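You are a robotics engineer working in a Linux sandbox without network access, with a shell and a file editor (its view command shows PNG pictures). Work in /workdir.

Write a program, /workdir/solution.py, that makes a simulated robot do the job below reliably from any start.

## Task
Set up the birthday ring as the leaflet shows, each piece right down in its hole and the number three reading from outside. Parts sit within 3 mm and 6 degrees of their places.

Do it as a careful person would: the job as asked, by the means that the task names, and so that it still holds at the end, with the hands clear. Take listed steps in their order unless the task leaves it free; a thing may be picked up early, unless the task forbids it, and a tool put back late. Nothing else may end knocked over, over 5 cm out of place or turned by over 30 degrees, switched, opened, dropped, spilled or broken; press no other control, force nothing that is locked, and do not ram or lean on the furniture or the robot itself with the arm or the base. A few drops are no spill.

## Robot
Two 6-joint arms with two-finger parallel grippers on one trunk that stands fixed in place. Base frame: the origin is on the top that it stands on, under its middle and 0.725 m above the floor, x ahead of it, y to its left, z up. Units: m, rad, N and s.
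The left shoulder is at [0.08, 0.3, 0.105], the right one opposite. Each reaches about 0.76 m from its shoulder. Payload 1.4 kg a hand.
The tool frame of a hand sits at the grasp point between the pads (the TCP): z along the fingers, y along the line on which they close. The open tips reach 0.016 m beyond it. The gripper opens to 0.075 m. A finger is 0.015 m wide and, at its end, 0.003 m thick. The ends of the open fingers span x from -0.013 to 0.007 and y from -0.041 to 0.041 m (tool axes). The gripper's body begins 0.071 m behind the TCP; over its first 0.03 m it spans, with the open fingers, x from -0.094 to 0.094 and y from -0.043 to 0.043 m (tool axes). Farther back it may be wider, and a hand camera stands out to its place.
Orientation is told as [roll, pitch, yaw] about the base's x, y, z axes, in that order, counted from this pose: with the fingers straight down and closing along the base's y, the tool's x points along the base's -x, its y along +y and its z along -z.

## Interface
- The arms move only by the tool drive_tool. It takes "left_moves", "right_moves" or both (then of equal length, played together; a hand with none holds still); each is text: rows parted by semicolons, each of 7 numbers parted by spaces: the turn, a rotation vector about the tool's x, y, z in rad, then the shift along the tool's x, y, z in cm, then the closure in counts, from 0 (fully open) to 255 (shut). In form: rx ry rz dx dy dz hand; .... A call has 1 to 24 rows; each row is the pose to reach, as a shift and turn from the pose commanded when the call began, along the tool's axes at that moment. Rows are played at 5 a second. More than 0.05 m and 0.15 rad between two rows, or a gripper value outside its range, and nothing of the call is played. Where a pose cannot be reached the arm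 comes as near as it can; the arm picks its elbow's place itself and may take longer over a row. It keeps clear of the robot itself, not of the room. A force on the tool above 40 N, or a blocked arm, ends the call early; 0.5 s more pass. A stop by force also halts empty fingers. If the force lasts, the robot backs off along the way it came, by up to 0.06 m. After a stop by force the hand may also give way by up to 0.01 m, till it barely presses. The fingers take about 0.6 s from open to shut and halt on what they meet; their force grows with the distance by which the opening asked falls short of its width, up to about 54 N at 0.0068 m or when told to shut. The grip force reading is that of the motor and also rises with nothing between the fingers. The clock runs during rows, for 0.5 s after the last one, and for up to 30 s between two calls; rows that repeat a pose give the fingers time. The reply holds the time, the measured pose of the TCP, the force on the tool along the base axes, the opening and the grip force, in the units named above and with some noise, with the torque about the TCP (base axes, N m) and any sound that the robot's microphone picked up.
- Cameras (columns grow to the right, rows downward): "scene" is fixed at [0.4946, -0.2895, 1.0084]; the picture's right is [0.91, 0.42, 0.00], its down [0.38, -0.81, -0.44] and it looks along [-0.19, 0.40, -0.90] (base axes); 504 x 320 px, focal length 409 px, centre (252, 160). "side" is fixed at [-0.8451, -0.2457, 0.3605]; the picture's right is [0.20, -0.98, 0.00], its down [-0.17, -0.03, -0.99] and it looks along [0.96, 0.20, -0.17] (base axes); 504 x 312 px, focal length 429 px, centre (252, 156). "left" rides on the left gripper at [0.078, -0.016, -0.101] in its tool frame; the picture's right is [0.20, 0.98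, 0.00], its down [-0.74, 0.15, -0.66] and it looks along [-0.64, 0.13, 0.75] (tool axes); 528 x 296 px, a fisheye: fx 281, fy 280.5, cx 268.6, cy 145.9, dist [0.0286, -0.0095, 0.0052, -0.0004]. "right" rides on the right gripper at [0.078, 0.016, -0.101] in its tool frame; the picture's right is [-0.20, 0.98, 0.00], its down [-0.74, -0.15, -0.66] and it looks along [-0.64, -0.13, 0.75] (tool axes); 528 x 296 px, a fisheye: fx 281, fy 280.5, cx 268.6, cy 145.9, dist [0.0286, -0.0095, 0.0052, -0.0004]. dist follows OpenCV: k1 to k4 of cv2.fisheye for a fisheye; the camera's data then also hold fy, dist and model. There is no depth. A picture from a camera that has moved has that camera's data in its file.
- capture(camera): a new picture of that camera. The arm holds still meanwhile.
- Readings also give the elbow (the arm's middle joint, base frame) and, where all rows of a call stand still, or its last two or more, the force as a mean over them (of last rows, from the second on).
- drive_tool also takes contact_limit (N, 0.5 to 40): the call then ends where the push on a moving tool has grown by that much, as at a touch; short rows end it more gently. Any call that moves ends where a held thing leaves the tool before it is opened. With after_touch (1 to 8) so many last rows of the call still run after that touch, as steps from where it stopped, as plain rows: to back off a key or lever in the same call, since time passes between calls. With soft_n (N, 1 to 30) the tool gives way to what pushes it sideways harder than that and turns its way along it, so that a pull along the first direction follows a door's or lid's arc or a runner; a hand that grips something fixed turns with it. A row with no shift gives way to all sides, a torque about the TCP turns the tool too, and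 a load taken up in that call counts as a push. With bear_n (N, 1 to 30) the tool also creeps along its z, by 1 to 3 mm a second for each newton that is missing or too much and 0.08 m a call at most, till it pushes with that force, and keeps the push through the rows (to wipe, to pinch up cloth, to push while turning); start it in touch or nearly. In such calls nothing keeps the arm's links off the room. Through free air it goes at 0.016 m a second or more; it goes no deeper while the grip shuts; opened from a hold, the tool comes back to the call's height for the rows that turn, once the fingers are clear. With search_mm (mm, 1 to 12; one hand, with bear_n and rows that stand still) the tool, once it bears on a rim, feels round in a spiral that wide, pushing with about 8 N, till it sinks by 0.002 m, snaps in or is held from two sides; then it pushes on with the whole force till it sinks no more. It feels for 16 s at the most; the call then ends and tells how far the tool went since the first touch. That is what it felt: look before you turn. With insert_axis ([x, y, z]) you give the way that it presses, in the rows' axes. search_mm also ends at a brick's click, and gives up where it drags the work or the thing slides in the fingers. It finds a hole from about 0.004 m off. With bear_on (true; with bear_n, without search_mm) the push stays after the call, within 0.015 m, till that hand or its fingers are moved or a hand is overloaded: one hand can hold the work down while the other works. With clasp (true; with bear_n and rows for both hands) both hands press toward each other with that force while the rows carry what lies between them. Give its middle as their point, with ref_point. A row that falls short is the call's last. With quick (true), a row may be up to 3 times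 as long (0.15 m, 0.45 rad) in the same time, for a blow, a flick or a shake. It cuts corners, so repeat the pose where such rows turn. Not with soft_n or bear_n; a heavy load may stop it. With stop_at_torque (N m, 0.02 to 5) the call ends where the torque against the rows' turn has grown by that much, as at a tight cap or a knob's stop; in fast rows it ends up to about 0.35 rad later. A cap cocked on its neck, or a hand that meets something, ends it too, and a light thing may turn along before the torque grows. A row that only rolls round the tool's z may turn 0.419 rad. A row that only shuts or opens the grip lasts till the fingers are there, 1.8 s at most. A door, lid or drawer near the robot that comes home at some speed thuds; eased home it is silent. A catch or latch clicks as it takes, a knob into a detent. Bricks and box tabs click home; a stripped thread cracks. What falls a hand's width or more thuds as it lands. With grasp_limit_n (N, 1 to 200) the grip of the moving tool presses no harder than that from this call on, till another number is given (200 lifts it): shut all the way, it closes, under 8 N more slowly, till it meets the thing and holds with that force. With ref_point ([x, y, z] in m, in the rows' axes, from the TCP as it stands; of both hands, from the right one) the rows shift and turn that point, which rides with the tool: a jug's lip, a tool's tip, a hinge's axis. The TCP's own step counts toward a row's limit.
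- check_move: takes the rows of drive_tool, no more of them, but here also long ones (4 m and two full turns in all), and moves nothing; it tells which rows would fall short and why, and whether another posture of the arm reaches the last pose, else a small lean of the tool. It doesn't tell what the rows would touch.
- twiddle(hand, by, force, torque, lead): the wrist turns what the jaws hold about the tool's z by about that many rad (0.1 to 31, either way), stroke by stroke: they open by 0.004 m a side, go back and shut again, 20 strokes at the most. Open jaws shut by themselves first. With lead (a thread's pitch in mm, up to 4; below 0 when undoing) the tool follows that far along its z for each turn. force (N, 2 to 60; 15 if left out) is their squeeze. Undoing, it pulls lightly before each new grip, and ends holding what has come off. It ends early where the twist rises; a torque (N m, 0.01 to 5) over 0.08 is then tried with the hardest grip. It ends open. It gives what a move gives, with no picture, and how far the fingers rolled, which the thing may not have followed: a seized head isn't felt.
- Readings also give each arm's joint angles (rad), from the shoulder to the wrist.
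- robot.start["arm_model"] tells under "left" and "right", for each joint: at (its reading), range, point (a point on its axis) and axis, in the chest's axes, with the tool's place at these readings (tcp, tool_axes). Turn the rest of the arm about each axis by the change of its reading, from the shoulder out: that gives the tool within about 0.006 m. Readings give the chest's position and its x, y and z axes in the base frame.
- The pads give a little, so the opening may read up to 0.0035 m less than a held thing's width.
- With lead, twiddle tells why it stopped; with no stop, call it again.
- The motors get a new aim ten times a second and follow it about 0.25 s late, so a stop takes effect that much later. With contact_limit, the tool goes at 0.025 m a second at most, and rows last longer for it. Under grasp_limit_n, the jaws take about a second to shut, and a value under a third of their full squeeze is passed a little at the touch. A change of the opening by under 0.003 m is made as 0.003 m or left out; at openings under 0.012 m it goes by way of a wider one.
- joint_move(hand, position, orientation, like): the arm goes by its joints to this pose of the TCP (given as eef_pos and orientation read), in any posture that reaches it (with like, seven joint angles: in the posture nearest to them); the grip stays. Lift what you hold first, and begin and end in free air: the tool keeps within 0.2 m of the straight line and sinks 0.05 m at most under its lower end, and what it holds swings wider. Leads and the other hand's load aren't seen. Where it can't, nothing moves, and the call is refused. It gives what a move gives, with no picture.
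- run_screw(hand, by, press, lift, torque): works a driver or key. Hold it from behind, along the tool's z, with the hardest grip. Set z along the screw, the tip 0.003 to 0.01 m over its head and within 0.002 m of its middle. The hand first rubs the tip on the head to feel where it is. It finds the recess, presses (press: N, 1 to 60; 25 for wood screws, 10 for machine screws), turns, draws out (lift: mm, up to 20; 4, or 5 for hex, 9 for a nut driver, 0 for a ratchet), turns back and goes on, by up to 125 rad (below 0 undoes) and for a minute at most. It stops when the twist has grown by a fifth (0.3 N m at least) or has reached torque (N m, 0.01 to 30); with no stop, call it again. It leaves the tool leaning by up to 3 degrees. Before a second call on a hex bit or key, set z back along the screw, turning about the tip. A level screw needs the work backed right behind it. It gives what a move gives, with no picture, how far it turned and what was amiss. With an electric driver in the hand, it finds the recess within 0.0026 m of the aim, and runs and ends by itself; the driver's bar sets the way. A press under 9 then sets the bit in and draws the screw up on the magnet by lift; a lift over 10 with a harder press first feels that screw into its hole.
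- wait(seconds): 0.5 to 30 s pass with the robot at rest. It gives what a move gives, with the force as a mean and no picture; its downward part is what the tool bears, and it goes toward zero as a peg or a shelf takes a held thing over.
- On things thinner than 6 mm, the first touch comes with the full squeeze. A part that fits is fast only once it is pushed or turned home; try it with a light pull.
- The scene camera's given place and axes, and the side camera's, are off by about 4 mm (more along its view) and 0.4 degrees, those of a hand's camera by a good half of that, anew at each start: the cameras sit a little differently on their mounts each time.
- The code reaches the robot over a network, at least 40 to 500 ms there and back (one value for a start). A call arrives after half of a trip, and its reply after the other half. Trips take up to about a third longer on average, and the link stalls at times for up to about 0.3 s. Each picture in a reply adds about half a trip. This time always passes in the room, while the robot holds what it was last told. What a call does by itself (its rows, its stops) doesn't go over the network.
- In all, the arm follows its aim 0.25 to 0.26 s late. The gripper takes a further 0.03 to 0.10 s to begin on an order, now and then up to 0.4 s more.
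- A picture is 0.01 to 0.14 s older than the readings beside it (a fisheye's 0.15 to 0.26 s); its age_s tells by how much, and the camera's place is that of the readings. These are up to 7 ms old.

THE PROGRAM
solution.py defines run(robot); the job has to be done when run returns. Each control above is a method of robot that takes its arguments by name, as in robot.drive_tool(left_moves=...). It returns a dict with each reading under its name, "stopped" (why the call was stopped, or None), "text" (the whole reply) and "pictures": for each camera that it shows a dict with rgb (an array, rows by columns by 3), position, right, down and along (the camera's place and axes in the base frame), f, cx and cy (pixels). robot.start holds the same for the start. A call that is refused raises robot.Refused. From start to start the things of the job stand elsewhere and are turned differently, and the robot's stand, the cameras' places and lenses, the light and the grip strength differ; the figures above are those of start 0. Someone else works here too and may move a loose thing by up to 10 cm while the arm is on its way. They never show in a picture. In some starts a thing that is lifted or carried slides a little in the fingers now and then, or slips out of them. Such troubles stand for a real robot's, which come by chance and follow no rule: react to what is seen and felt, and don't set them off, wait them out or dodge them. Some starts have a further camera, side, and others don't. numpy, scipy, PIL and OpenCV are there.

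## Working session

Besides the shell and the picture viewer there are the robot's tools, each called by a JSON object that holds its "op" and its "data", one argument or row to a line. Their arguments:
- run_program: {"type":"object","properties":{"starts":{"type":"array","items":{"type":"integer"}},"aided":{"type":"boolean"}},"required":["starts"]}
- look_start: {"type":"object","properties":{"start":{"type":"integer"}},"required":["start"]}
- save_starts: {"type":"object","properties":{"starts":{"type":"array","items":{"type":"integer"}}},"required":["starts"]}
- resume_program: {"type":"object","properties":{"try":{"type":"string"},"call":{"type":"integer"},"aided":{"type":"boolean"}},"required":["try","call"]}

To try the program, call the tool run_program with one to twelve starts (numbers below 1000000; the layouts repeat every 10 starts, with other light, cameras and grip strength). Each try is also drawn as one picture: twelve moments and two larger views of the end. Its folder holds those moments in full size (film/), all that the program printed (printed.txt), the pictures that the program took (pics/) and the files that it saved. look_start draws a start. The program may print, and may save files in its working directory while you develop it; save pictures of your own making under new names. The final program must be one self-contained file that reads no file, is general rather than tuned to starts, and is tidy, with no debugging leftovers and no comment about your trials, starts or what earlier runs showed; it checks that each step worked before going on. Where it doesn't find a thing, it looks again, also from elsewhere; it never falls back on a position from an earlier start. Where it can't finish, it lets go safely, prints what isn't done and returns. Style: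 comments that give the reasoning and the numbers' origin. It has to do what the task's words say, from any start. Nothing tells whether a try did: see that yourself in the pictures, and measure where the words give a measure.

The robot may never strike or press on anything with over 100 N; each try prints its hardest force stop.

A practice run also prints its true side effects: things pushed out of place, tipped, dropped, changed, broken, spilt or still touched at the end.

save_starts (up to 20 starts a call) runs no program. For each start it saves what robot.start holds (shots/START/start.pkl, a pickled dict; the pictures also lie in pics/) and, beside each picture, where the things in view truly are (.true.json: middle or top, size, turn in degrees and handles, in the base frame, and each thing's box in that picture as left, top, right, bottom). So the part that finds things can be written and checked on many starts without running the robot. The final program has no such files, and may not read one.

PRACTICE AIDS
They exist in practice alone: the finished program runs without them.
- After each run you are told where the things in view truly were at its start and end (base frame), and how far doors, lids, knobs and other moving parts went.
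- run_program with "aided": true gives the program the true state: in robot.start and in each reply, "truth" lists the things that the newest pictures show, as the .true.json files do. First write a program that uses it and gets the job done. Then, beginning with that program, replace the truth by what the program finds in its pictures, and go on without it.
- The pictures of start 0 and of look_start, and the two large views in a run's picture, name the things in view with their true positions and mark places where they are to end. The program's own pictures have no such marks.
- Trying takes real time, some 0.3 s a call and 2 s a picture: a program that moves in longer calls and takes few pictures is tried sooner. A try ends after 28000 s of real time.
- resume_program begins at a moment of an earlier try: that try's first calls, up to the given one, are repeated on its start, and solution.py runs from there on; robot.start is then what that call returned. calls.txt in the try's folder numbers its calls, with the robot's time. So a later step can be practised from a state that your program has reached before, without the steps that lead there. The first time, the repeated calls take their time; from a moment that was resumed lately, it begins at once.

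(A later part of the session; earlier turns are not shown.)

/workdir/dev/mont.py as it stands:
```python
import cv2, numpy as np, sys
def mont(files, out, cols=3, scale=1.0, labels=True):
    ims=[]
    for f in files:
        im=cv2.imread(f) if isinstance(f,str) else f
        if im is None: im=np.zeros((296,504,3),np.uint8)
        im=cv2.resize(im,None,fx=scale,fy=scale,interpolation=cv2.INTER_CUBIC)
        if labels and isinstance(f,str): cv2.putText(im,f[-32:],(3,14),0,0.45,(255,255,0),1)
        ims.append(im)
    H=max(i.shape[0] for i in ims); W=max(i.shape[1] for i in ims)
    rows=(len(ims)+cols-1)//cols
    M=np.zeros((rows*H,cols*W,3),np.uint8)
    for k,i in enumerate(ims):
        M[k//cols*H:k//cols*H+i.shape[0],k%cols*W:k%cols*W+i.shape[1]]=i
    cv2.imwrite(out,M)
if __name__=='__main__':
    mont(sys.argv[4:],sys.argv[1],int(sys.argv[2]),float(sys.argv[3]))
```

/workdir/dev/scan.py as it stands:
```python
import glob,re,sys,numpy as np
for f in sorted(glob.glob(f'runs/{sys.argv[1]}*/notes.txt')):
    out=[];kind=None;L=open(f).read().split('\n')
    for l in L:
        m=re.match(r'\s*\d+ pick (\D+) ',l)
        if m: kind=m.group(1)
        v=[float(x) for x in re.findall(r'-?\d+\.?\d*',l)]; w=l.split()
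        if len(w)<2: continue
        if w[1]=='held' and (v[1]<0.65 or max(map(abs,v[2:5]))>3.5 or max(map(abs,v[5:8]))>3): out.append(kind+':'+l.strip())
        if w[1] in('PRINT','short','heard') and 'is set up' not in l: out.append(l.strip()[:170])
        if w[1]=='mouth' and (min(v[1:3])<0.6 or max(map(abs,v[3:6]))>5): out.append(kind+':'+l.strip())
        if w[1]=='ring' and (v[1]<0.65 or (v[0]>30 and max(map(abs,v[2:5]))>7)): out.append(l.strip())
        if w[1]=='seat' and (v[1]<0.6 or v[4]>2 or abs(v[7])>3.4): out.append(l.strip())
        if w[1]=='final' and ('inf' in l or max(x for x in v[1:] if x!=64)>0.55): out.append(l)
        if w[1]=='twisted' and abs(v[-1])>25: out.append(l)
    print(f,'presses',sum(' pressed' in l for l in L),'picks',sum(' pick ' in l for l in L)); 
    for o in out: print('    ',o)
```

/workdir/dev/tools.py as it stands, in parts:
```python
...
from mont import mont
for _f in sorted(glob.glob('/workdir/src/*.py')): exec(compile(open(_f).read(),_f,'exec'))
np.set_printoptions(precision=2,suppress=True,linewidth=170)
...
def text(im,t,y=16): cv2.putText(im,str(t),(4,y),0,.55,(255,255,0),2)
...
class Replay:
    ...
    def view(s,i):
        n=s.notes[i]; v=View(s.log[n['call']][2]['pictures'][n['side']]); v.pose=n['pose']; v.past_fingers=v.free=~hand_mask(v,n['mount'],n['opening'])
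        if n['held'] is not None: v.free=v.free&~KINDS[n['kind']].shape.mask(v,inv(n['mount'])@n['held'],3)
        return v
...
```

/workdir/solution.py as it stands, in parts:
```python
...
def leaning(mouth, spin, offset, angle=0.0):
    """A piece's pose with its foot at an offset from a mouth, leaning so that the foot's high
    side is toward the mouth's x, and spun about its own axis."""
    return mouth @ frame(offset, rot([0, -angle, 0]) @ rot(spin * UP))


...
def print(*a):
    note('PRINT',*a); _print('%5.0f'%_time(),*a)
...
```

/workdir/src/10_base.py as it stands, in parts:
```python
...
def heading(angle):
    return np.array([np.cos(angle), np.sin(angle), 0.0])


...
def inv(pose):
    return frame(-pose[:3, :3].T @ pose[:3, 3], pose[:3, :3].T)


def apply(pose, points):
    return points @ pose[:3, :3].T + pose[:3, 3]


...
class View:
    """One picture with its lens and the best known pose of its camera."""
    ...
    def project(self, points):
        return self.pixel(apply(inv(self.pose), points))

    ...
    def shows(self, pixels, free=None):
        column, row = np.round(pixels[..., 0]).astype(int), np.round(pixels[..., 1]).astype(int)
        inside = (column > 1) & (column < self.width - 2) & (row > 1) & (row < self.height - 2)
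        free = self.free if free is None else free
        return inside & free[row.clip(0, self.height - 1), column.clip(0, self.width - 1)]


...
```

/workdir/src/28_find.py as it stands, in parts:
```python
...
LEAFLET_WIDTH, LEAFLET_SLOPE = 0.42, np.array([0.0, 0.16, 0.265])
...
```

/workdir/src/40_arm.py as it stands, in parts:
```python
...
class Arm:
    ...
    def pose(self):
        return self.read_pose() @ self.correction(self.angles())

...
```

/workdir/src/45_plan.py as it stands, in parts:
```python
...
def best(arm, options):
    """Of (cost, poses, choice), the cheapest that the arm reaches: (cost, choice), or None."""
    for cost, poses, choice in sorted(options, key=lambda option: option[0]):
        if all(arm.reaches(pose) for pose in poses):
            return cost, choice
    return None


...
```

{"op": "run_program", "data": {
  "starts": [60,61,62,63,64,65,66,67,68,69,74,84]
}}

```text
start 60: the program ran to its end; ended at 654 s after 391 calls; force stops 0; side effects: none; picture: runs/020_start60/film.png
truly, at the start (base frame, m): birthday ring middle [0.311, 0.101, 0.01], turned -128.0 degrees; candle holder middle [0.48, 0.353, 0.02], turned -45.0 degrees; red birthday candle middle [0.46, 0.22, 0.051], turned -45.0 degrees; candle holder middle [0.442, 0.315, 0.02], turned -45.0 degrees; yellow birthday candle middle [0.537, 0.296, 0.051], turned -45.0 degrees; candle holder middle [0.404, 0.276, 0.02], turned -45.0 degrees; blue birthday candle middle [0.499, 0.258, 0.051], turned -45.0 degrees; wooden number three middle [0.103, -0.084, 0.043], turned -136.0 degrees; wooden fir tree middle [0.143, -0.044, 0.04], turned -136.0 degrees; wooden toadstool middle [0.066, -0.12, 0.037], turned -136.0 degrees; candle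 tray middle [0.47, 0.286, 0.009], turned -135.0 degrees; birthday ring leaflet middle [0.505, -0.162, 0.133], turned -133.0 degrees; figure tray middle [0.104, -0.082, 0.009], turned -136.0 degrees
truly, at the end (base frame, m): birthday ring middle [0.31, 0.103, 0.01], turned -129.0 degrees; candle holder middle [0.323, 0.187, 0.02], turned -64.0 degrees; red birthday candle middle [0.231, 0.073, 0.056], turned -132.0 degrees; candle holder middle [0.376, 0.05, 0.02], turned -88.0 degrees; yellow birthday candle middle [0.377, 0.05, 0.056], turned -87.0 degrees; candle holder middle [0.231, 0.073, 0.02], turned -99.0 degrees; blue birthday candle middle [0.323, 0.188, 0.056], turned -64.0 degrees; wooden number three middle [0.243, 0.155, 0.043], turned -131.0 degrees; wooden fir tree middle [0.297, 0.019, 0.04], turned -60.0 degrees; wooden toadstool middle [0.39, 0.134, 0.037], turned -63.0 degrees; birthday ring leaflet middle [0.505, -0.162, 0.133], turned -133.0 degrees; candle tray middle [0.474, 0.287, 0.009], turned -134.0 degrees; figure tray middle [0.102, -0.086, 0.009], turned -135.0 degrees
  654 The birthday ring is set up.

start 61: the program ran to its end; ended at 665 s after 363 calls; force stops 0; side effects: none; picture: runs/020_start61/film.png
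truly, at the start (base frame, m): birthday ring middle [0.308, 0.127, 0.01], turned -140.0 degrees; candle holder middle [0.515, 0.388, 0.02], turned -45.0 degrees; red birthday candle middle [0.496, 0.255, 0.051], turned -45.0 degrees; candle holder middle [0.477, 0.35, 0.02], turned -45.0 degrees; yellow birthday candle middle [0.572, 0.332, 0.051], turned -45.0 degrees; candle holder middle [0.439, 0.312, 0.02], turned -45.0 degrees; blue birthday candle middle [0.534, 0.293, 0.051], turned -45.0 degrees; wooden number three middle [0.137, -0.047, 0.043], turned -135.0 degrees; wooden fir tree middle [0.176, -0.008, 0.04], turned -135.0 degrees; wooden toadstool middle [0.1, -0.084, 0.037], turned -135.0 degrees; candle tray middle [0.506, 0.322, 0.009], turned -135.0 degrees; birthday ring leaflet middle [0.487, -0.151, 0.133], turned -133.0 degrees; figure tray middle [0.138, -0.046, 0.009], turned -135.0 degrees
truly, at the end (base frame, m): birthday ring middle [0.307, 0.126, 0.01], turned -140.0 degrees; candle holder middle [0.336, 0.206, 0.02], turned -75.0 degrees; red birthday candle middle [0.223, 0.112, 0.056], turned -140.0 degrees; candle holder middle [0.361, 0.061, 0.02], turned -92.0 degrees; yellow birthday candle middle [0.361, 0.061, 0.056], turned -92.0 degrees; candle holder middle [0.223, 0.112, 0.02], turned -97.0 degrees; blue birthday candle middle [0.336, 0.206, 0.056], turned -64.0 degrees; wooden number three middle [0.251, 0.191, 0.043], turned -141.0 degrees; wooden fir tree middle [0.278, 0.047, 0.04], turned -65.0 degrees; wooden toadstool middle [0.391, 0.141, 0.037], turned -81.0 degrees; birthday ring leaflet middle [0.487, -0.151, 0.133], turned -133.0 degrees; candle tray middle [0.509, 0.323, 0.009], turned -134.0 degrees
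  664 The birthday ring is set up.

start 62: the program ran to its end; ended at 631 s after 374 calls; force stops 0; side effects: none; picture: runs/020_start62/film.png
truly, at the start (base frame, m): birthday ring middle [0.257, 0.083, 0.01], turned -135.0 degrees; candle holder middle [0.461, 0.359, 0.02], turned -31.0 degrees; red birthday candle middle [0.474, 0.225, 0.051], turned -31.0 degrees; candle holder middle [0.433, 0.313, 0.02], turned -31.0 degrees; yellow birthday candle middle [0.529, 0.318, 0.051], turned -31.0 degrees; candle holder middle [0.405, 0.266, 0.02], turned -31.0 degrees; blue birthday candle middle [0.502, 0.272, 0.051], turned -31.0 degrees; wooden number three middle [0.108, -0.087, 0.043], turned -134.0 degrees; wooden fir tree middle [0.147, -0.047, 0.04], turned -134.0 degrees; wooden toadstool middle [0.071, -0.125, 0.037], turned -134.0 degrees; candle tray middle [0.467, 0.292, 0.009], turned -121.0 degrees; figure tray middle [0.109, -0.086, 0.009], turned -134.0 degrees; birthday ring leaflet middle [0.57, -0.084, 0.133], turned -130.0 degrees
truly, at the end (base frame, m): birthday ring middle [0.258, 0.085, 0.01], turned -136.0 degrees; candle holder middle [0.283, 0.167, 0.02], turned -57.0 degrees; red birthday candle middle [0.176, 0.065, 0.056], turned -141.0 degrees; candle holder middle [0.317, 0.023, 0.02], turned -117.0 degrees; yellow birthday candle middle [0.318, 0.024, 0.056], turned -88.0 degrees; candle holder middle [0.176, 0.065, 0.02], turned -104.0 degrees; blue birthday candle middle [0.283, 0.167, 0.056], turned -59.0 degrees; wooden number three middle [0.198, 0.145, 0.043], turned -136.0 degrees; wooden fir tree middle [0.234, 0.003, 0.04], turned -80.0 degrees; wooden toadstool middle [0.341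, 0.105, 0.037], turned -72.0 degrees; figure tray middle [0.108, -0.087, 0.009], turned -134.0 degrees; candle tray middle [0.472, 0.293, 0.009], turned -120.0 degrees; birthday ring leaflet middle [0.57, -0.084, 0.133], turned -130.0 degrees
  631 The birthday ring is set up.

start 63: the program ran to its end; ended at 767 s after 433 calls; force stops 0; side effects: none; picture: runs/020_start63/film.png
truly, at the start (base frame, m): birthday ring middle [0.287, 0.081, 0.01], turned -133.0 degrees; candle holder middle [0.482, 0.351, 0.02], turned -51.0 degrees; red birthday candle middle [0.448, 0.221, 0.051], turned -51.0 degrees; candle holder middle [0.44, 0.317, 0.02], turned -51.0 degrees; yellow birthday candle middle [0.533, 0.288, 0.051], turned -51.0 degrees; candle holder middle [0.398, 0.283, 0.02], turned -51.0 degrees; blue birthday candle middle [0.491, 0.254, 0.051], turned -51.0 degrees; wooden number three middle [0.11, -0.083, 0.043], turned -128.0 degrees; wooden fir tree middle [0.144, -0.039, 0.04], turned -128.0 degrees; wooden toadstool middle [0.078, -0.124, 0.037], turned -128.0 degrees; candle tray middle [0.465, 0.286, 0.009], turned -141.0 degrees; figure tray middle [0.111, -0.081, 0.009], turned -128.0 degrees; birthday ring leaflet middle [0.56, -0.089, 0.133], turned -132.0 degrees
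truly, at the end (base frame, m): birthday ring middle [0.286, 0.082, 0.01], turned -132.0 degrees; candle holder middle [0.349, 0.025, 0.02], turned -94.0 degrees; red birthday candle middle [0.206, 0.057, 0.056], turned -137.0 degrees; candle holder middle [0.205, 0.057, 0.02], turned -105.0 degrees; yellow birthday candle middle [0.349, 0.024, 0.056], turned -93.0 degrees; candle holder middle [0.305, 0.165, 0.02], turned -72.0 degrees; blue birthday candle middle [0.305, 0.166, 0.056], turned -73.0 degrees; wooden number three middle [0.223, 0.138, 0.043], turned -132.0 degrees; wooden fir tree middle [0.268, -0.001, 0.04], turned -68.0 degrees; wooden toadstool middle [0.367, 0.108, 0.037], turned -72.0 degrees; figure tray middle [0.111, -0.085, 0.009], turned -128.0 degrees; candle tray middle [0.469, 0.286, 0.009], turned -141.0 degrees; birthday ring leaflet middle [0.56, -0.089, 0.133], turned -132.0 degrees
  767 The birthday ring is set up.

start 64: the program ran to its end; ended at 674 s after 383 calls; force stops 0; side effects: none; picture: runs/020_start64/film.png
truly, at the start (base frame, m): birthday ring middle [0.276, -0.212, 0.01], turned -90.0 degrees; candle holder middle [0.23, 0.15, 0.02], turned 1.0 degrees; red birthday candle middle [0.313, 0.044, 0.051], turned 1.0 degrees; candle holder middle [0.232, 0.096, 0.02], turned 1.0 degrees; yellow birthday candle middle [0.31, 0.152, 0.051], turned 1.0 degrees; candle holder middle [0.233, 0.042, 0.02], turned 1.0 degrees; blue birthday candle middle [0.311, 0.098, 0.051], turned 1.0 degrees; wooden number three middle [0.289, -0.443, 0.043], turned -87.0 degrees; wooden fir tree middle [0.286, -0.387, 0.04], turned -87.0 degrees; wooden toadstool middle [0.292, -0.495, 0.037],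 turned -87.0 degrees; figure tray middle [0.289, -0.441, 0.009], turned -87.0 degrees; birthday ring leaflet middle [0.607, -0.171, 0.133], turned -91.0 degrees; candle tray middle [0.272, 0.097, 0.009], turned -89.0 degrees
truly, at the end (base frame, m): birthday ring middle [0.275, -0.212, 0.01], turned -90.0 degrees; candle holder middle [0.232, -0.138, 0.02], turned -29.0 degrees; red birthday candle middle [0.232, -0.286, 0.056], turned -94.0 degrees; candle holder middle [0.36, -0.212, 0.02], turned -55.0 degrees; yellow birthday candle middle [0.36, -0.212, 0.056], turned -57.0 degrees; candle holder middle [0.233, -0.286, 0.02], turned -78.0 degrees; blue birthday candle middle [0.232, -0.138, 0.056], turned -13.0 degrees; wooden number three middle [0.19, -0.214, 0.043], turned -90.0 degrees; wooden fir tree middle [0.317, -0.286, 0.04], turned -11.0 degrees; wooden toadstool middle [0.317, -0.138, 0.037], turned -15.0 degrees; figure tray middle [0.292, -0.442, 0.009], turned -87.0 degrees; candle tray middle [0.272, 0.102, 0.009], turned -88.0 degrees; birthday ring leaflet middle [0.607, -0.171, 0.133], turned -91.0 degrees
truly, parts that move: brown carton left bottom flap turns from 90 (shut) to 0 (open) degrees: 0 at the start, 0 to 0 on the way, 0 at the end; brown carton front bottom flap turns from 90 (shut) to 0 (open) degrees: 0 at the start, 0 to 0 on the way, 0 at the end; brown carton back wall turns from 90 (shut) to 0 (open) degrees: 178 at the start, 178 to 178 on the way, 178 at the end; brown carton back bottom flap turns from 90 (shut) to 0 (open) degrees: 0 at the start, 0 to 0 on the way, 0 at the end
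  674 The birthday ring is set up.

start 65: the program ran to its end; ended at 600 s after 364 calls; force stops 0; side effects: none; picture: runs/020_start65/film.png
truly, at the start (base frame, m): birthday ring middle [0.347, 0.14, 0.01], turned -134.0 degrees; candle holder middle [0.515, 0.398, 0.02], turned -46.0 degrees; red birthday candle middle [0.494, 0.266, 0.051], turned -46.0 degrees; candle holder middle [0.476, 0.361, 0.02], turned -46.0 degrees; yellow birthday candle middle [0.571, 0.341, 0.051], turned -46.0 degrees; candle holder middle [0.438, 0.323, 0.02], turned -46.0 degrees; blue birthday candle middle [0.532, 0.304, 0.051], turned -46.0 degrees; wooden number three middle [0.122, -0.076, 0.043], turned -138.0 degrees; wooden fir tree middle [0.164, -0.038, 0.04], turned -138.0 degrees; wooden toadstool middle [0.084, -0.111, 0.037], turned -138.0 degrees; birthday ring leaflet middle [0.495, -0.165, 0.133], turned -128.0 degrees; candle tray middle [0.504, 0.332, 0.009], turned -136.0 degrees; figure tray middle [0.124, -0.074, 0.009], turned -138.0 degrees
truly, at the end (base frame, m): birthday ring middle [0.347, 0.139, 0.01], turned -134.0 degrees; candle holder middle [0.408, 0.08, 0.02], turned -97.0 degrees; red birthday candle middle [0.266, 0.117, 0.056], turned -121.0 degrees; candle holder middle [0.265, 0.116, 0.02], turned -88.0 degrees; yellow birthday candle middle [0.409, 0.08, 0.056], turned -101.0 degrees; candle holder middle [0.368, 0.221, 0.02], turned -59.0 degrees; blue birthday candle middle [0.368, 0.221, 0.056], turned -61.0 degrees; wooden number three middle [0.285, 0.197, 0.043], turned -134.0 degrees; wooden fir tree middle [0.326, 0.057, 0.04], turned -57.0 degrees; wooden toadstool middle [0.429,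 0.162, 0.037], turned -63.0 degrees; birthday ring leaflet middle [0.495, -0.165, 0.133], turned -128.0 degrees; candle tray middle [0.508, 0.332, 0.009], turned -135.0 degrees; figure tray middle [0.124, -0.077, 0.009], turned -138.0 degrees
  600 The birthday ring is set up.

start 66: the program ran to its end; ended at 564 s after 384 calls; force stops 0; side effects: none; picture: runs/020_start66/film.png
truly, at the start (base frame, m): birthday ring middle [0.293, 0.098, 0.01], turned -140.0 degrees; candle holder middle [0.464, 0.347, 0.02], turned -36.0 degrees; red birthday candle middle [0.466, 0.212, 0.051], turned -36.0 degrees; candle holder middle [0.432, 0.303, 0.02], turned -36.0 degrees; yellow birthday candle middle [0.529, 0.3, 0.051], turned -36.0 degrees; candle holder middle [0.401, 0.259, 0.02], turned -36.0 degrees; blue birthday candle middle [0.498, 0.256, 0.051], turned -36.0 degrees; wooden number three middle [0.099, -0.089, 0.043], turned -138.0 degrees; wooden fir tree middle [0.14, -0.051, 0.04], turned -138.0 degrees; wooden toadstool middle [0.06, -0.124, 0.037], turned -138.0 degrees; candle tray middle [0.465, 0.279, 0.009], turned -126.0 degrees; figure tray middle [0.1, -0.087, 0.009], turned -138.0 degrees; birthday ring leaflet middle [0.563, -0.09, 0.133], turned -131.0 degrees
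truly, at the end (base frame, m): birthday ring middle [0.292, 0.102, 0.01], turned -137.0 degrees; candle holder middle [0.317, 0.183, 0.02], turned -75.0 degrees; red birthday candle middle [0.209, 0.084, 0.056], turned -136.0 degrees; candle holder middle [0.35, 0.04, 0.02], turned -92.0 degrees; yellow birthday candle middle [0.35, 0.04, 0.056], turned -92.0 degrees; candle holder middle [0.209, 0.083, 0.02], turned -105.0 degrees; blue birthday candle middle [0.317, 0.184, 0.056], turned -58.0 degrees; wooden number three middle [0.233, 0.163, 0.043], turned -137.0 degrees; wooden fir tree middle [0.267, 0.021, 0.04], turned -73.0 degrees; wooden toadstool middle [0.375, 0.121, 0.037], turned -56.0 degrees; figure tray middle [0.103, -0.089, 0.009], turned -139.0 degrees; candle tray middle [0.468, 0.28, 0.009], turned -125.0 degrees; birthday ring leaflet middle [0.563, -0.09, 0.133], turned -131.0 degrees
  564 The birthday ring is set up.

start 67: the program ran to its end; ended at 646 s after 370 calls; force stops 0; side effects: none; picture: runs/020_start67/film.png
truly, at the start (base frame, m): birthday ring middle [0.332, 0.14, 0.01], turned -140.0 degrees; candle holder middle [0.523, 0.4, 0.02], turned -47.0 degrees; red birthday candle middle [0.498, 0.268, 0.051], turned -47.0 degrees; candle holder middle [0.483, 0.363, 0.02], turned -47.0 degrees; yellow birthday candle middle [0.577, 0.341, 0.051], turned -47.0 degrees; candle holder middle [0.444, 0.326, 0.02], turned -47.0 degrees; blue birthday candle middle [0.538, 0.304, 0.051], turned -47.0 degrees; wooden number three middle [0.122, -0.074, 0.043], turned -144.0 degrees; wooden fir tree middle [0.167, -0.041, 0.04], turned -144.0 degrees; wooden toadstool middle [0.08, -0.104, 0.037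], turned -144.0 degrees; birthday ring leaflet middle [0.508, -0.179, 0.133], turned -137.0 degrees; candle tray middle [0.511, 0.334, 0.009], turned -137.0 degrees; figure tray middle [0.124, -0.073, 0.009], turned -144.0 degrees
truly, at the end (base frame, m): birthday ring middle [0.328, 0.14, 0.01], turned -141.0 degrees; candle holder middle [0.359, 0.219, 0.02], turned -66.0 degrees; red birthday candle middle [0.244, 0.127, 0.056], turned -124.0 degrees; candle holder middle [0.382, 0.074, 0.02], turned -85.0 degrees; yellow birthday candle middle [0.382, 0.073, 0.056], turned -108.0 degrees; candle holder middle [0.244, 0.127, 0.02], turned -93.0 degrees; blue birthday candle middle [0.359, 0.22, 0.056], turned -66.0 degrees; wooden number three middle [0.273, 0.205, 0.043], turned -143.0 degrees; wooden fir tree middle [0.297, 0.061, 0.04], turned -56.0 degrees; wooden toadstool middle [0.412, 0.154, 0.037], turned -70.0 degrees; birthday ring leaflet middle [0.508, -0.179, 0.133], turned -137.0 degrees; candle tray middle [0.515, 0.334, 0.009], turned -137.0 degrees; figure tray middle [0.124, -0.076, 0.009], turned -144.0 degrees
  646 The birthday ring is set up.

start 68: the program ran to its end; ended at 665 s after 405 calls; force stops 0; side effects: none; picture: runs/020_start68/film.png
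truly, at the start (base frame, m): birthday ring middle [0.3, 0.118, 0.01], turned -138.0 degrees; candle holder middle [0.471, 0.36, 0.02], turned -37.0 degrees; red birthday candle middle [0.471, 0.226, 0.051], turned -37.0 degrees; candle holder middle [0.439, 0.317, 0.02], turned -37.0 degrees; yellow birthday candle middle [0.535, 0.312, 0.051], turned -37.0 degrees; candle holder middle [0.407, 0.274, 0.02], turned -37.0 degrees; blue birthday candle middle [0.503, 0.269, 0.051], turned -37.0 degrees; wooden number three middle [0.114, -0.083, 0.043], turned -136.0 degrees; wooden fir tree middle [0.155, -0.044, 0.04], turned -136.0 degrees; wooden toadstool middle [0.077, -0.119, 0.037], turned -136.0 degrees; candle tray middle [0.471, 0.293, 0.009], turned -127.0 degrees; birthday ring leaflet middle [0.495, -0.188, 0.133], turned -134.0 degrees; figure tray middle [0.116, -0.082, 0.009], turned -136.0 degrees
truly, at the end (base frame, m): birthday ring middle [0.297, 0.121, 0.01], turned -139.0 degrees; candle holder middle [0.325, 0.201, 0.02], turned -75.0 degrees; red birthday candle middle [0.214, 0.105, 0.056], turned -135.0 degrees; candle holder middle [0.353, 0.056, 0.02], turned -52.0 degrees; yellow birthday candle middle [0.353, 0.057, 0.056], turned -96.0 degrees; candle holder middle [0.214, 0.104, 0.02], turned -94.0 degrees; blue birthday candle middle [0.325, 0.201, 0.056], turned -54.0 degrees; wooden number three middle [0.24, 0.183, 0.043], turned -140.0 degrees; wooden fir tree middle [0.27, 0.04, 0.04], turned -61.0 degrees; wooden toadstool middle [0.381, 0.137, 0.037], turned -67.0 degrees; birthday ring leaflet middle [0.495, -0.188, 0.133], turned -134.0 degrees; candle tray middle [0.472, 0.294, 0.009], turned -126.0 degrees; figure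 tray middle [0.115, -0.083, 0.009], turned -136.0 degrees
   98 Trouble: the candle holder is no longer where it was
  665 The birthday ring is set up.

start 69: the program ran to its end; ended at 575 s after 366 calls; force stops 0; side effects: none; picture: runs/020_start69/film.png
truly, at the start (base frame, m): birthday ring middle [0.291, 0.114, 0.01], turned -123.0 degrees; candle holder middle [0.472, 0.361, 0.02], turned -42.0 degrees; red birthday candle middle [0.46, 0.227, 0.051], turned -42.0 degrees; candle holder middle [0.436, 0.32, 0.02], turned -42.0 degrees; yellow birthday candle middle [0.532, 0.307, 0.051], turned -42.0 degrees; candle holder middle [0.4, 0.28, 0.02], turned -42.0 degrees; blue birthday candle middle [0.496, 0.267, 0.051], turned -42.0 degrees; wooden number three middle [0.106, -0.078, 0.043], turned -135.0 degrees; wooden fir tree middle [0.146, -0.038, 0.04], turned -135.0 degrees; wooden toadstool middle [0.069, -0.114, 0.037], turned -135.0 degrees; candle tray middle [0.466, 0.294, 0.009], turned -132.0 degrees; birthday ring leaflet middle [0.496, -0.145, 0.133], turned -145.0 degrees; figure tray middle [0.108, -0.076, 0.009], turned -135.0 degrees
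truly, at the end (base frame, m): birthday ring middle [0.29, 0.117, 0.01], turned -124.0 degrees; candle holder middle [0.296, 0.202, 0.02], turned -69.0 degrees; red birthday candle middle [0.214, 0.08, 0.056], turned -134.0 degrees; candle holder middle [0.361, 0.07, 0.02], turned -88.0 degrees; yellow birthday candle middle [0.361, 0.069, 0.056], turned -88.0 degrees; candle holder middle [0.214, 0.079, 0.02], turned -97.0 degrees; blue birthday candle middle [0.296, 0.202, 0.056], turned -61.0 degrees; wooden number three middle [0.218, 0.163, 0.043], turned -124.0 degrees; wooden fir tree middle [0.284, 0.032, 0.04], turned -68.0 degrees; wooden toadstool middle [0.366, 0.155, 0.037], turned -62.0 degrees; birthday ring leaflet middle [0.496, -0.145, 0.133], turned -145.0 degrees; candle tray middle [0.47, 0.294, 0.009], turned -131.0 degrees; figure tray middle [0.108, -0.077, 0.009], turned -135.0 degrees
  575 The birthday ring is set up.

start 74: the program ran to its end; ended at 624 s after 410 calls; force stops 0; side effects: none; picture: runs/020_start74/film.png
truly, at the start (base frame, m): birthday ring middle [0.276, -0.212, 0.01], turned -90.0 degrees; candle holder middle [0.23, 0.15, 0.02], turned 1.0 degrees; red birthday candle middle [0.313, 0.044, 0.051], turned 1.0 degrees; candle holder middle [0.232, 0.096, 0.02], turned 1.0 degrees; yellow birthday candle middle [0.31, 0.152, 0.051], turned 1.0 degrees; candle holder middle [0.233, 0.042, 0.02], turned 1.0 degrees; blue birthday candle middle [0.311, 0.098, 0.051], turned 1.0 degrees; wooden number three middle [0.289, -0.443, 0.043], turned -87.0 degrees; wooden fir tree middle [0.286, -0.387, 0.04], turned -87.0 degrees; wooden toadstool middle [0.292, -0.495, 0.037], turned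 -87.0 degrees; figure tray middle [0.289, -0.441, 0.009], turned -87.0 degrees; birthday ring leaflet middle [0.607, -0.171, 0.133], turned -91.0 degrees; candle tray middle [0.272, 0.097, 0.009], turned -89.0 degrees
truly, at the end (base frame, m): birthday ring middle [0.277, -0.213, 0.01], turned -88.0 degrees; candle holder middle [0.232, -0.14, 0.02], turned -28.0 degrees; red birthday candle middle [0.236, -0.287, 0.056], turned -96.0 degrees; candle holder middle [0.362, -0.21, 0.02], turned -46.0 degrees; yellow birthday candle middle [0.362, -0.211, 0.056], turned -41.0 degrees; candle holder middle [0.236, -0.287, 0.02], turned -80.0 degrees; blue birthday candle middle [0.232, -0.14, 0.056], turned -13.0 degrees; wooden number three middle [0.192, -0.217, 0.043], turned -89.0 degrees; wooden fir tree middle [0.321, -0.285, 0.04], turned -10.0 degrees; wooden toadstool middle [0.317, -0.138, 0.037], turned -15.0 degrees; figure tray middle [0.293, -0.442, 0.009], turned -87.0 degrees; candle tray middle [0.272, 0.102, 0.009], turned -88.0 degrees; birthday ring leaflet middle [0.607, -0.171, 0.133], turned -91.0 degrees
  624 The birthday ring is set up.

start 84: the program ran to its end; ended at 635 s after 413 calls; force stops 0; side effects: none; picture: runs/020_start84/film.png
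truly, at the start (base frame, m): birthday ring middle [0.276, -0.212, 0.01], turned -90.0 degrees; candle holder middle [0.23, 0.15, 0.02], turned 1.0 degrees; red birthday candle middle [0.313, 0.044, 0.051], turned 1.0 degrees; candle holder middle [0.232, 0.096, 0.02], turned 1.0 degrees; yellow birthday candle middle [0.31, 0.152, 0.051], turned 1.0 degrees; candle holder middle [0.233, 0.042, 0.02], turned 1.0 degrees; blue birthday candle middle [0.311, 0.098, 0.051], turned 1.0 degrees; wooden number three middle [0.289, -0.443, 0.043], turned -87.0 degrees; wooden fir tree middle [0.286, -0.387, 0.04], turned -87.0 degrees; wooden toadstool middle [0.292, -0.495, 0.037], turned -87.0 degrees; figure tray middle [0.289, -0.441, 0.009], turned -87.0 degrees; birthday ring leaflet middle [0.607, -0.171, 0.133], turned -91.0 degrees; candle tray middle [0.272, 0.097, 0.009], turned -89.0 degrees
truly, at the end (base frame, m): birthday ring middle [0.276, -0.212, 0.01], turned -90.0 degrees; candle holder middle [0.233, -0.138, 0.02], turned -42.0 degrees; red birthday candle middle [0.233, -0.285, 0.056], turned -97.0 degrees; candle holder middle [0.361, -0.212, 0.02], turned -46.0 degrees; yellow birthday candle middle [0.361, -0.211, 0.056], turned -43.0 degrees; candle holder middle [0.233, -0.285, 0.02], turned -78.0 degrees; blue birthday candle middle [0.233, -0.138, 0.056], turned -13.0 degrees; wooden number three middle [0.191, -0.214, 0.043], turned -91.0 degrees; wooden fir tree middle [0.318, -0.285, 0.04], turned -12.0 degrees; wooden toadstool middle [0.318, -0.138, 0.037], turned -16.0 degrees; figure tray middle [0.293, -0.442, 0.009], turned -87.0 degrees; candle tray middle [0.274, 0.101, 0.009], turned -88.0 degrees; birthday ring leaflet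 middle [0.607, -0.171, 0.133], turned -91.0 degrees
  155 Trouble: the candle holder is no longer where it was
  634 The birthday ring is set up.
```

```bash
cd /workdir && python3 dev/scan.py 020 | cut -c1-170
```

```text
runs/020_start60/notes.txt presses 10 picks 31
     red candle:482 held 0.96 [3.7 0.1 0.6] [-0.2 -0.3 -0. ] 11.3
runs/020_start61/notes.txt presses 9 picks 29
     toadstool:324 held 0.71 [-0.4  0.3 -0.2] [0.8 3.3 0. ] 34.1
     437 seat number three 0.86 [ 0.1  0.2 -1.2] [ 2.2 -0.1  3.5]
runs/020_start62/notes.txt presses 9 picks 30
     97 seat candle holder 0.57 [ 1.2  0.8 -0.5] [ 1.6  0.5 -0. ]
     toadstool:322 held 0.91 [ 3.8  0.1 -0.7] [ 0.2 -2.4  0. ] 34.3
     number three:395 mouth 0.83 1.0 [ 5.1  0.8 -0.5] foot [ 4.8  0.2 19.1]
runs/020_start63/notes.txt presses 13 picks 28
     number three:382 held 0.76 [ 5.4 -0.6 -0.3] [-1.  -2.9  0.5] 9.6
     number three:394 held 0.81 [ 2.   0.4 -0.7] [ 1.  -5.2 -0.4] 9.6
runs/020_start64/notes.txt presses 9 picks 31
     392 seat number three 0.93 [-0.7  0.1  0.1] [ 0.6  1.1 22.9]
     399 seat number three 0.97 [-0.8 -0.3  1. ] [-0.1  0.6 25. ]
     404 seat number three 1.0 [ 0.2  0.2 -1.1] [ 0.   0.2 24.4]
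runs/020_start65/notes.txt presses 9 picks 28
     526 seat yellow candle 0.94 [-0.2  0.4  2.2] [-1.2 -0.8  0. ]
runs/020_start66/notes.txt presses 9 picks 33
     toadstool:288 mouth 0.86 1.0 [-5.2  4.1 -0.7] foot [-2.2  0.2 18.3]
     number three:350 mouth 0.77 1.0 [ 6.4 -4.3 -0.3] foot [ 3.7 -0.7 17.5]
     369 seat number three 0.81 [-0.2  0.6 -0.5] [2.8 1.1 4.3]
     blue candle:518 held 0.96 [ 3.9 -0.1  1.8] [-0.5 -0.8 -0. ] 11.5
runs/020_start67/notes.txt presses 10 picks 28
     candle holder:95 held 0.88 [-4.1 -0.1  1.9] [-0.5  9.8  0.1] 14.8
     121 seat candle holder 0.74 [1.1 1.4 2.8] [-2.8  3.4 -0. ]
runs/020_start68/notes.txt presses 10 picks 32
     98 PRINT Trouble: the candle holder is no longer where it was
     candle holder:162 held 0.88 [-3.6  0.   0.7] [-0.1  9.2 -0.1] 14.8
runs/020_start69/notes.txt presses 9 picks 31
     386 seat number three 0.88 [ 0.5  0.8 -0.3] [ 3.5 -1.6  4.7]
runs/020_start74/notes.txt presses 9 picks 33
     81 seat candle holder 0.59 [-0.2 -0.   0.3] [ 0.  -0.3  0. ]
     376 seat number three 0.82 [-0.9  0.3  0.6] [ 1.4  0.9 24.4]
     383 seat number three 0.99 [-0.7 -0.2  0.4] [-0.   0.6 25.2]
     387 seat number three 0.98 [ 0.   0.1 -0.7] [ 0.2  0.5 24.8]
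runs/020_start84/notes.txt presses 9 picks 35
     155 PRINT Trouble: the candle holder is no longer where it was
     390 seat number three 0.95 [-0.9 -0.3  0.5] [ 0.1  0.8 24.3]
     396 seat number three 0.97 [-0.3 -0.2  0. ] [-0.1  0.9 24.6]
     401 seat number three 1.0 [ 0.2  0.5 -1.9] [ 0.   0.3 24.3]
```

```bash
cd /workdir && awk '$1>=365 && $1<=500' runs/020_start63/notes.txt | grep -v -E " (steer|pic|alt) " | cut -c1-150; echo; awk '$1>=55 && $1<=135' runs/020_start67/notes.txt | grep -v -E " (steer|pic|alt) " | cut -c1-150
```

```text
  365 pick number three 0.9299 [118.9 -90.7  11.3] [ -6.1  -0.  -20.5] [0.1 0.4 0.3]
  369 pick number three 0.8663 [119.1 -89.6  10.6] [-1.8  0.1 -1.6] [ 0.2 -0.2  0.1]
  382 ring 0.86 [-0.4  0.8  0.2] [ 0.5 -0.5 -0.4]
  382 held 0.76 [ 5.4 -0.6 -0.3] [-1.  -2.9  0.5] 9.6
  382 place plan 3.2886 [-90.1   0.6]
  394 held 0.81 [ 2.   0.4 -0.7] [ 1.  -5.2 -0.4] 9.6
  394 mouth 0.83 1.0 [ 3.3  0.4 -0.1] foot [ 4.   0.4 20.4]
  400 mouth 0.77 1.0 [0.8 0.3 0.2] foot [ 0.1 -0.1  4.6]
  406  pressed [ 1.2 -1.4 -0.2]
  409  twisted [ 0.1  0.2 -4. ] [ 0.3 -2.2 -0.4]
  412  twisted [ 0.2  0.5 -7.7] [0.7 0.7 2.4]
  415  twisted [ -0.3   0.4 -15.2] [-1.   1.2 12.7]
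  416 seat number three 0.84 [-0.9 -0.1  1.4] [-0.4  2.5 -0.6]
  422 seat number three 0.9 [-0.6 -0.2  0.1] [-0.2  0.5 -0.1]
  431 plan 0.8 [40. 15.]
  436 pick red candle 0.8971 [451.7 220.3   4.8] [ -2.4   2.1 -75.8] [-0.2  0.6  0.8]
  441 pick red candle 0.945 [451.4 220.3   4.9] [ -5.6   0.1 -19.9] [-0.2  0.   0. ]
  445 pick red candle 0.9554 [451.2 219.6   4.4] [-1.4 -0.3 -0.2] [ 0.  -0.2  0.3]
  459 ring 0.89 [ 1.1 -3.3 -0.9] [-0.2 -0.5 -0.4]
  459 held 0.99 [ 2.7 -0.   0.7] [-0.4 -0.4 -0.1] 11.1
  459 place plan 0.0 [0.  0.2]
  467 held 1.0 [-0.1  0.1  0.3] [ 0.1 -0.3 -0. ] 11.1
  467 mouth 0.84 0.81 [2.7 1.  1.6] foot [-2.6 -0.4 19.6]
  472 mouth 0.83 0.78 [-0.1 -0.2 -0.3] foot [1.6 1.4 3.9]
  477  pressed [ 1.2 -0.3  0.5]
  480  twisted [ 1.1 -0.5 -3.4] [ 3.2 -4.2  1.2]
  484  twisted [ 3.4  0.6 -8.1] [-3.1  4.8 -2.4]
  486  twisted [  1.   -0.4 -24.7] [ 0.7 -1.3  7.5]
  493 seat red candle 0.92 [-0.1  0.6 -1.7] [ 0.2 -0.   0. ]
  498 plan 0.0 [ 0. 15.]

   55 ring 0.97 [ 0.4 -0.8 -0.1] [-0.1 -0.1  0.2]
   55 held 0.86 [ 0.5  0.1 -0. ] [ 0.1 -0.1  0. ] 15.1
   55 place plan 0.0 [ 0.  -0.3]
   63 held 0.84 [0.1 0.1 0. ] [ 0.4 -0.2 -0. ] 15.1
   63 mouth 0.91 1.0 [-0.7 -0.5  0. ] foot [-1.2 -0.9 18.5]
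   68 mouth 0.91 1.0 [-0.4 -1.  -0.1] foot [1.2 0.6 3.4]
   74  pressed [2.4 1.  0.3]
   77  twisted [ 4.3  0.5 -0. ] [1.2 0.  8. ]
   80  twisted [ 3.8 -0.3  0.3] [-0.7  2.6  1.9]
   83  twisted [ 5.3  0.4 -6.7] [-2.   2.7  4.2]
   86  twisted [  3.4  -0.4 -11.7] [-1.5  2.5 24.1]
   95 held 0.88 [-4.1 -0.1  1.9] [-0.5  9.8  0.1] 14.8
   95 mouth 0.92 1.0 [-0.   0.2 -0. ] foot [-5.9 -0.3 19.6]
  102 mouth 0.94 1.0 [ 0.2 -0.6  0.3] foot [ 0.7 -0.1  4.8]
  107  pressed [2.9 0.4 0.4]
  110  twisted [ 3.3  0.8 -1.3] [ 3.1 -1.2  1.5]
  114  twisted [ 0.6 -0.1 -0.2] [ 4.  -1.1 -0.5]
  117  twisted [ 0.1 -0.  -8.8] [-3.7  4.3  1.1]
  120  twisted [ -2.   -0.2 -14.2] [-3.9  5.7 22.9]
  121 seat candle holder 0.74 [1.1 1.4 2.8] [-2.8  3.4 -0. ]
  126 seat candle holder 0.69 [ 0.3  0.3 -0.2] [ 0.3 -0.1  0. ]
  131 plan 0.0 [ 0. 15.]
  134 pick candle holder 0.8873 [487.1 366.7   5.2] [  4.9  -0.  -43.1] [0.4 0.  0.7]
```

```bash
cd /workdir && cat > /tmp/c.py <<'E'
exec(open('dev/tools.py').read())
def note(*a): pass
ims=[]
for s in range(60,70):
    R=Replay(f'020_start{s}'); L=R.notes[-1]['leaflet']; best=None
    u,w=np.meshgrid(np.linspace(-.52,.52,380),np.linspace(1.03,-.03,280))
    P=apply(L,u[...,None]*LEAFLET_WIDTH*heading(0)+w[...,None]*LEAFLET_SLOPE)
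    views=[View(p) for n,p in R.log[0][2]['pictures'].items()]+[R.view(i) for i in range(0,len(R.notes),2)]
    for v in views:
        px=v.project(P); ok=v.shows(px); area=np.abs(np.gradient(px[...,0],axis=1)*np.gradient(px[...,1],axis=0)-np.gradient(px[...,0],axis=0)*np.gradient(px[...,1],axis=1))
        facing=apply(inv(L),v.pose[:3,3])@np.array([0,-.265,.16])>0
        sc=np.sqrt(area*ok).mean()*ok.mean()**2*facing
        if best is None or sc>best[0]: best=(sc,v,px)
    im=cv2.remap(best[1].rgb[...,::-1].copy(),best[2].astype(np.float32),None,cv2.INTER_CUBIC); text(im,s); ims.append(im)
mont(ims,'v/a.png',4)
E
python3 /tmp/c.py
```

```text
(no output)
```

View /workdir/v/a.png

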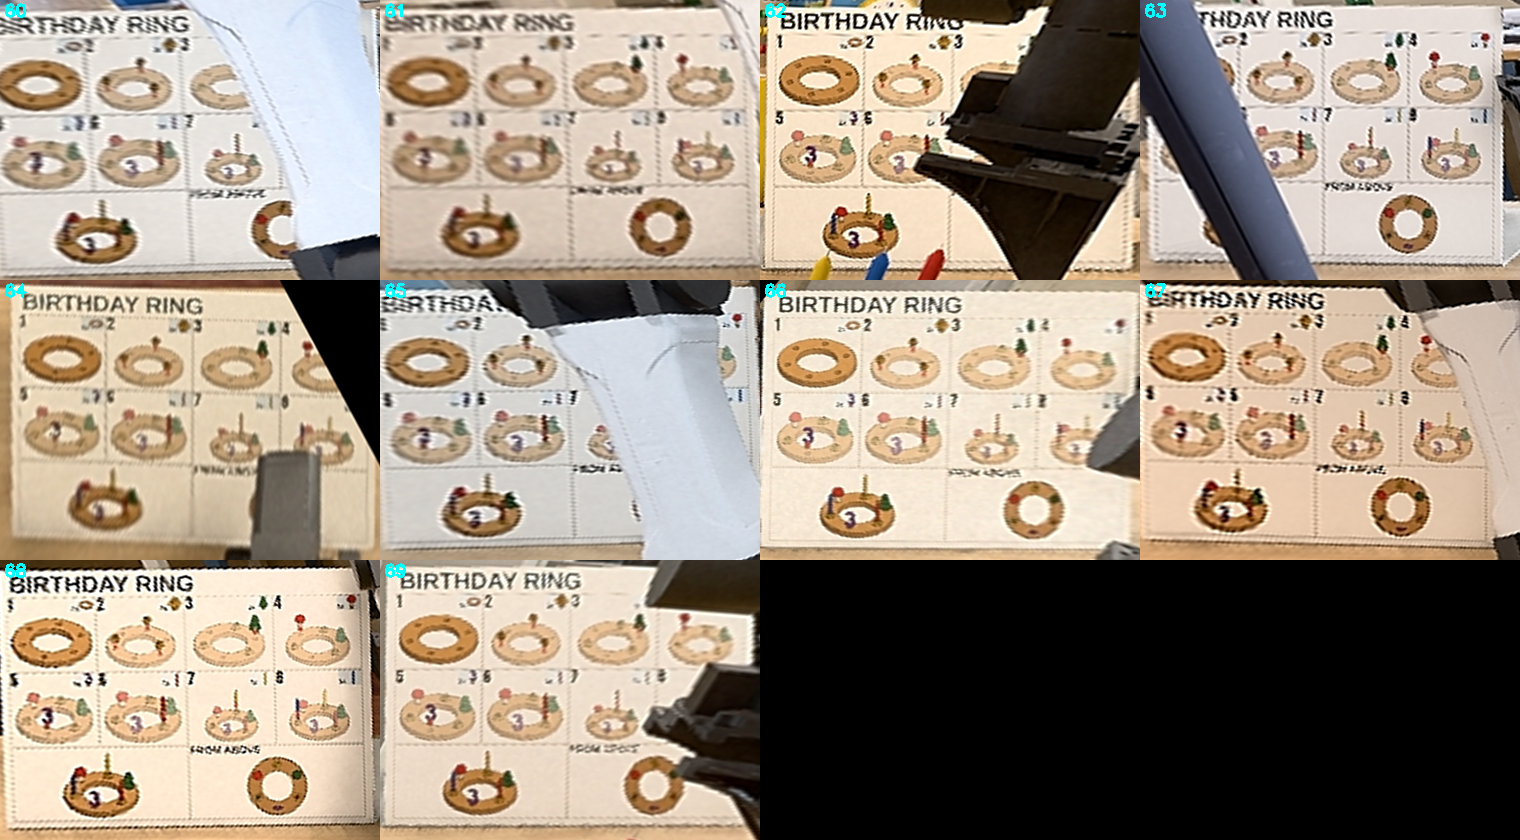

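```bash
cd /workdir && cat > src/00_doc.py <<'E'
"""Sets up the birthday ring as its leaflet shows: three candle holders, the fir tree, the toadstool,
the number three, and the red, yellow and blue candles, in that order.

The pegs have 0.3 mm of play, while the arm's readings are millimetres and degrees off. So the
program works by sight and lets the soft arm do the rest:
- The scene camera finds the ring roughly. Sights of the ring with a hand's camera then tell the
  errors of that arm's joints.
- Each piece is found by its colour and measured by fitting its known outline to the picture's
  edges: before the grip, in the fingers, and in its hole.
- A piece goes in leaning. Its low edge is set in the hole and drawn against the wall, and then it
  is brought upright and pushed home.
- The readings and a picture have to agree that a step has worked before the next one begins.

Poses are 4 x 4 matrices in the base frame unless other axes are named; units are m and rad.
"""
E
cat > dev/final.py <<'E'
import glob,re
text=''.join(open(f).read() for f in sorted(glob.glob('/workdir/src/*.py')))
text=''.join(l for l in text.splitlines(True) if not l.lstrip().startswith('note('))
open('/workdir/solution.py','w').write(text)
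import ast
tree=ast.parse(text)
for i,l in enumerate(text.split('\n'),1):
    if len(l)>120: print('long',i,len(l),l.strip()[:60])
names=re.findall(r'\w+',re.sub(r'"""[\s\S]*?"""|#.*','',text))
from collections import Counter
c=Counter(names)
for n in ast.walk(tree):
    if isinstance(n,(ast.FunctionDef,ast.ClassDef)) and c[n.name]<2: print('unused',n.name)
    if isinstance(n,ast.Name) and isinstance(n.ctx,ast.Store) and c[n.id]<2: print('unused',n.id)
    if isinstance(n,ast.Attribute) and isinstance(n.ctx,ast.Store) and c[n.attr]<2: print('unused attr',n.attr)
    if isinstance(n,ast.FunctionDef):
        used={m.id for m in ast.walk(n) if isinstance(m,ast.Name) and isinstance(m.ctx,ast.Load)}
        for a in n.args.args+([n.args.kwarg] if n.args.kwarg else []):
            if a.arg not in used and a.arg!='self': print('unused arg',n.name,a.arg)
        for m in ast.walk(n):
            if isinstance(m,ast.Name) and isinstance(m.ctx,ast.Store) and m.id not in used and m.id!='_': print('unused local',n.name,m.id)
print(len(text.split('\n')),'lines'); assert 'note(' not in text
E
python3 dev/final.py; grep -n "options" solution.py | head -40; grep -n "\.radius\|coloured_only\|reaches=\|count=3\|rests" solution.py
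```

```text
long 700 124 moved = max((fit(pivot @ guess @ frame(slide * UP), 2) for p
long 953 121 poses.append(self.within_reach(upright(self.base, first_angl
long 1173 123 rests = [(kind.waiting, upright(TRAY_FLOOR * UP, yaw)) for y
unused lean
1734 lines
861:    def play(self, commands, closure=None, **options):
870:            self.reply = self.robot.drive_tool(**{self.side + "_moves": text}, **options)
890:    def move(self, *poses, speed=0.8, rest=1, closure=None, **options):
894:        self.play(commands[1:] + commands[-1:] * rest, closure, **options)
901:    def trace(self, poses, **options):
903:        self.play([shifted(self.as_read(pose) @ self.lead[1], self.lead[0]) for pose in poses], **options)
905:    def follow(self, goal, speed=0.1, **options):
908:        self.trace(self.line(self.pose(), goal, speed) + [goal], **options)
910:    def grip(self, opening, **options):
911:        self.play([self.command] * 3, closure_for(opening), **options)
992:def best(arm, options):
994:    for cost, poses, choice in sorted(options, key=lambda option: option[0]):
1008:    options = []
1016:        options.append((cost + ((0.035 - near) / 0.006) ** 3, [pose], pose))
1017:    found = best(arm, [option for option in options if option[0] < 40])
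1023:    hand, options = arm.skin(kind.opening), []
1029:        options.append((cost + awkward(arm, poses[0]), poses, yaw))
1030:    return best(arm, options)
1043:    hand, options = arm.skin(kind.width + 0.02), []
1055:        options.append((cost, poses, (turn, spin)))
1056:    return best(arm, options)
1560:    def close_look(self, **options):
1565:        return self.table.off_seat(view, ring, self.kind, self.hole, **options)
356:        self.radius = max(np.hypot(*part[:, :2].T).max() for part in self.parts)
361:    def mask(self, view, pose, grow=0, coloured_only=False):
362:        parts = self.parts[:self.coloured] if coloured_only else self.parts
517:def fit_shape(view, shape, colour, guess, stiffness, free, start=None, reaches=(4, 2.5, 2, 1.5), slide=10):
534:def ring_centres(view, around, reach, count=3):
577:    mask = shape.mask(view, pose, coloured_only=True)
603:    rows, columns = np.nonzero(shape.mask(view, inv(view.pose) @ pose, coloured_only=True) & view.free)
610:def sightings(view, kind, rests, wanted):
621:        for shape, rest in rests:
1173:        rests = [(kind.waiting, upright(TRAY_FLOOR * UP, yaw)) for yaw in ([0] if kind.is_round else deg(np.r_[0:360:20]))]
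1174:        return [entry for entry in sightings(view, kind, rests, wanted)[:6] if entry[0] > 0.7 * kind.least_match]
```

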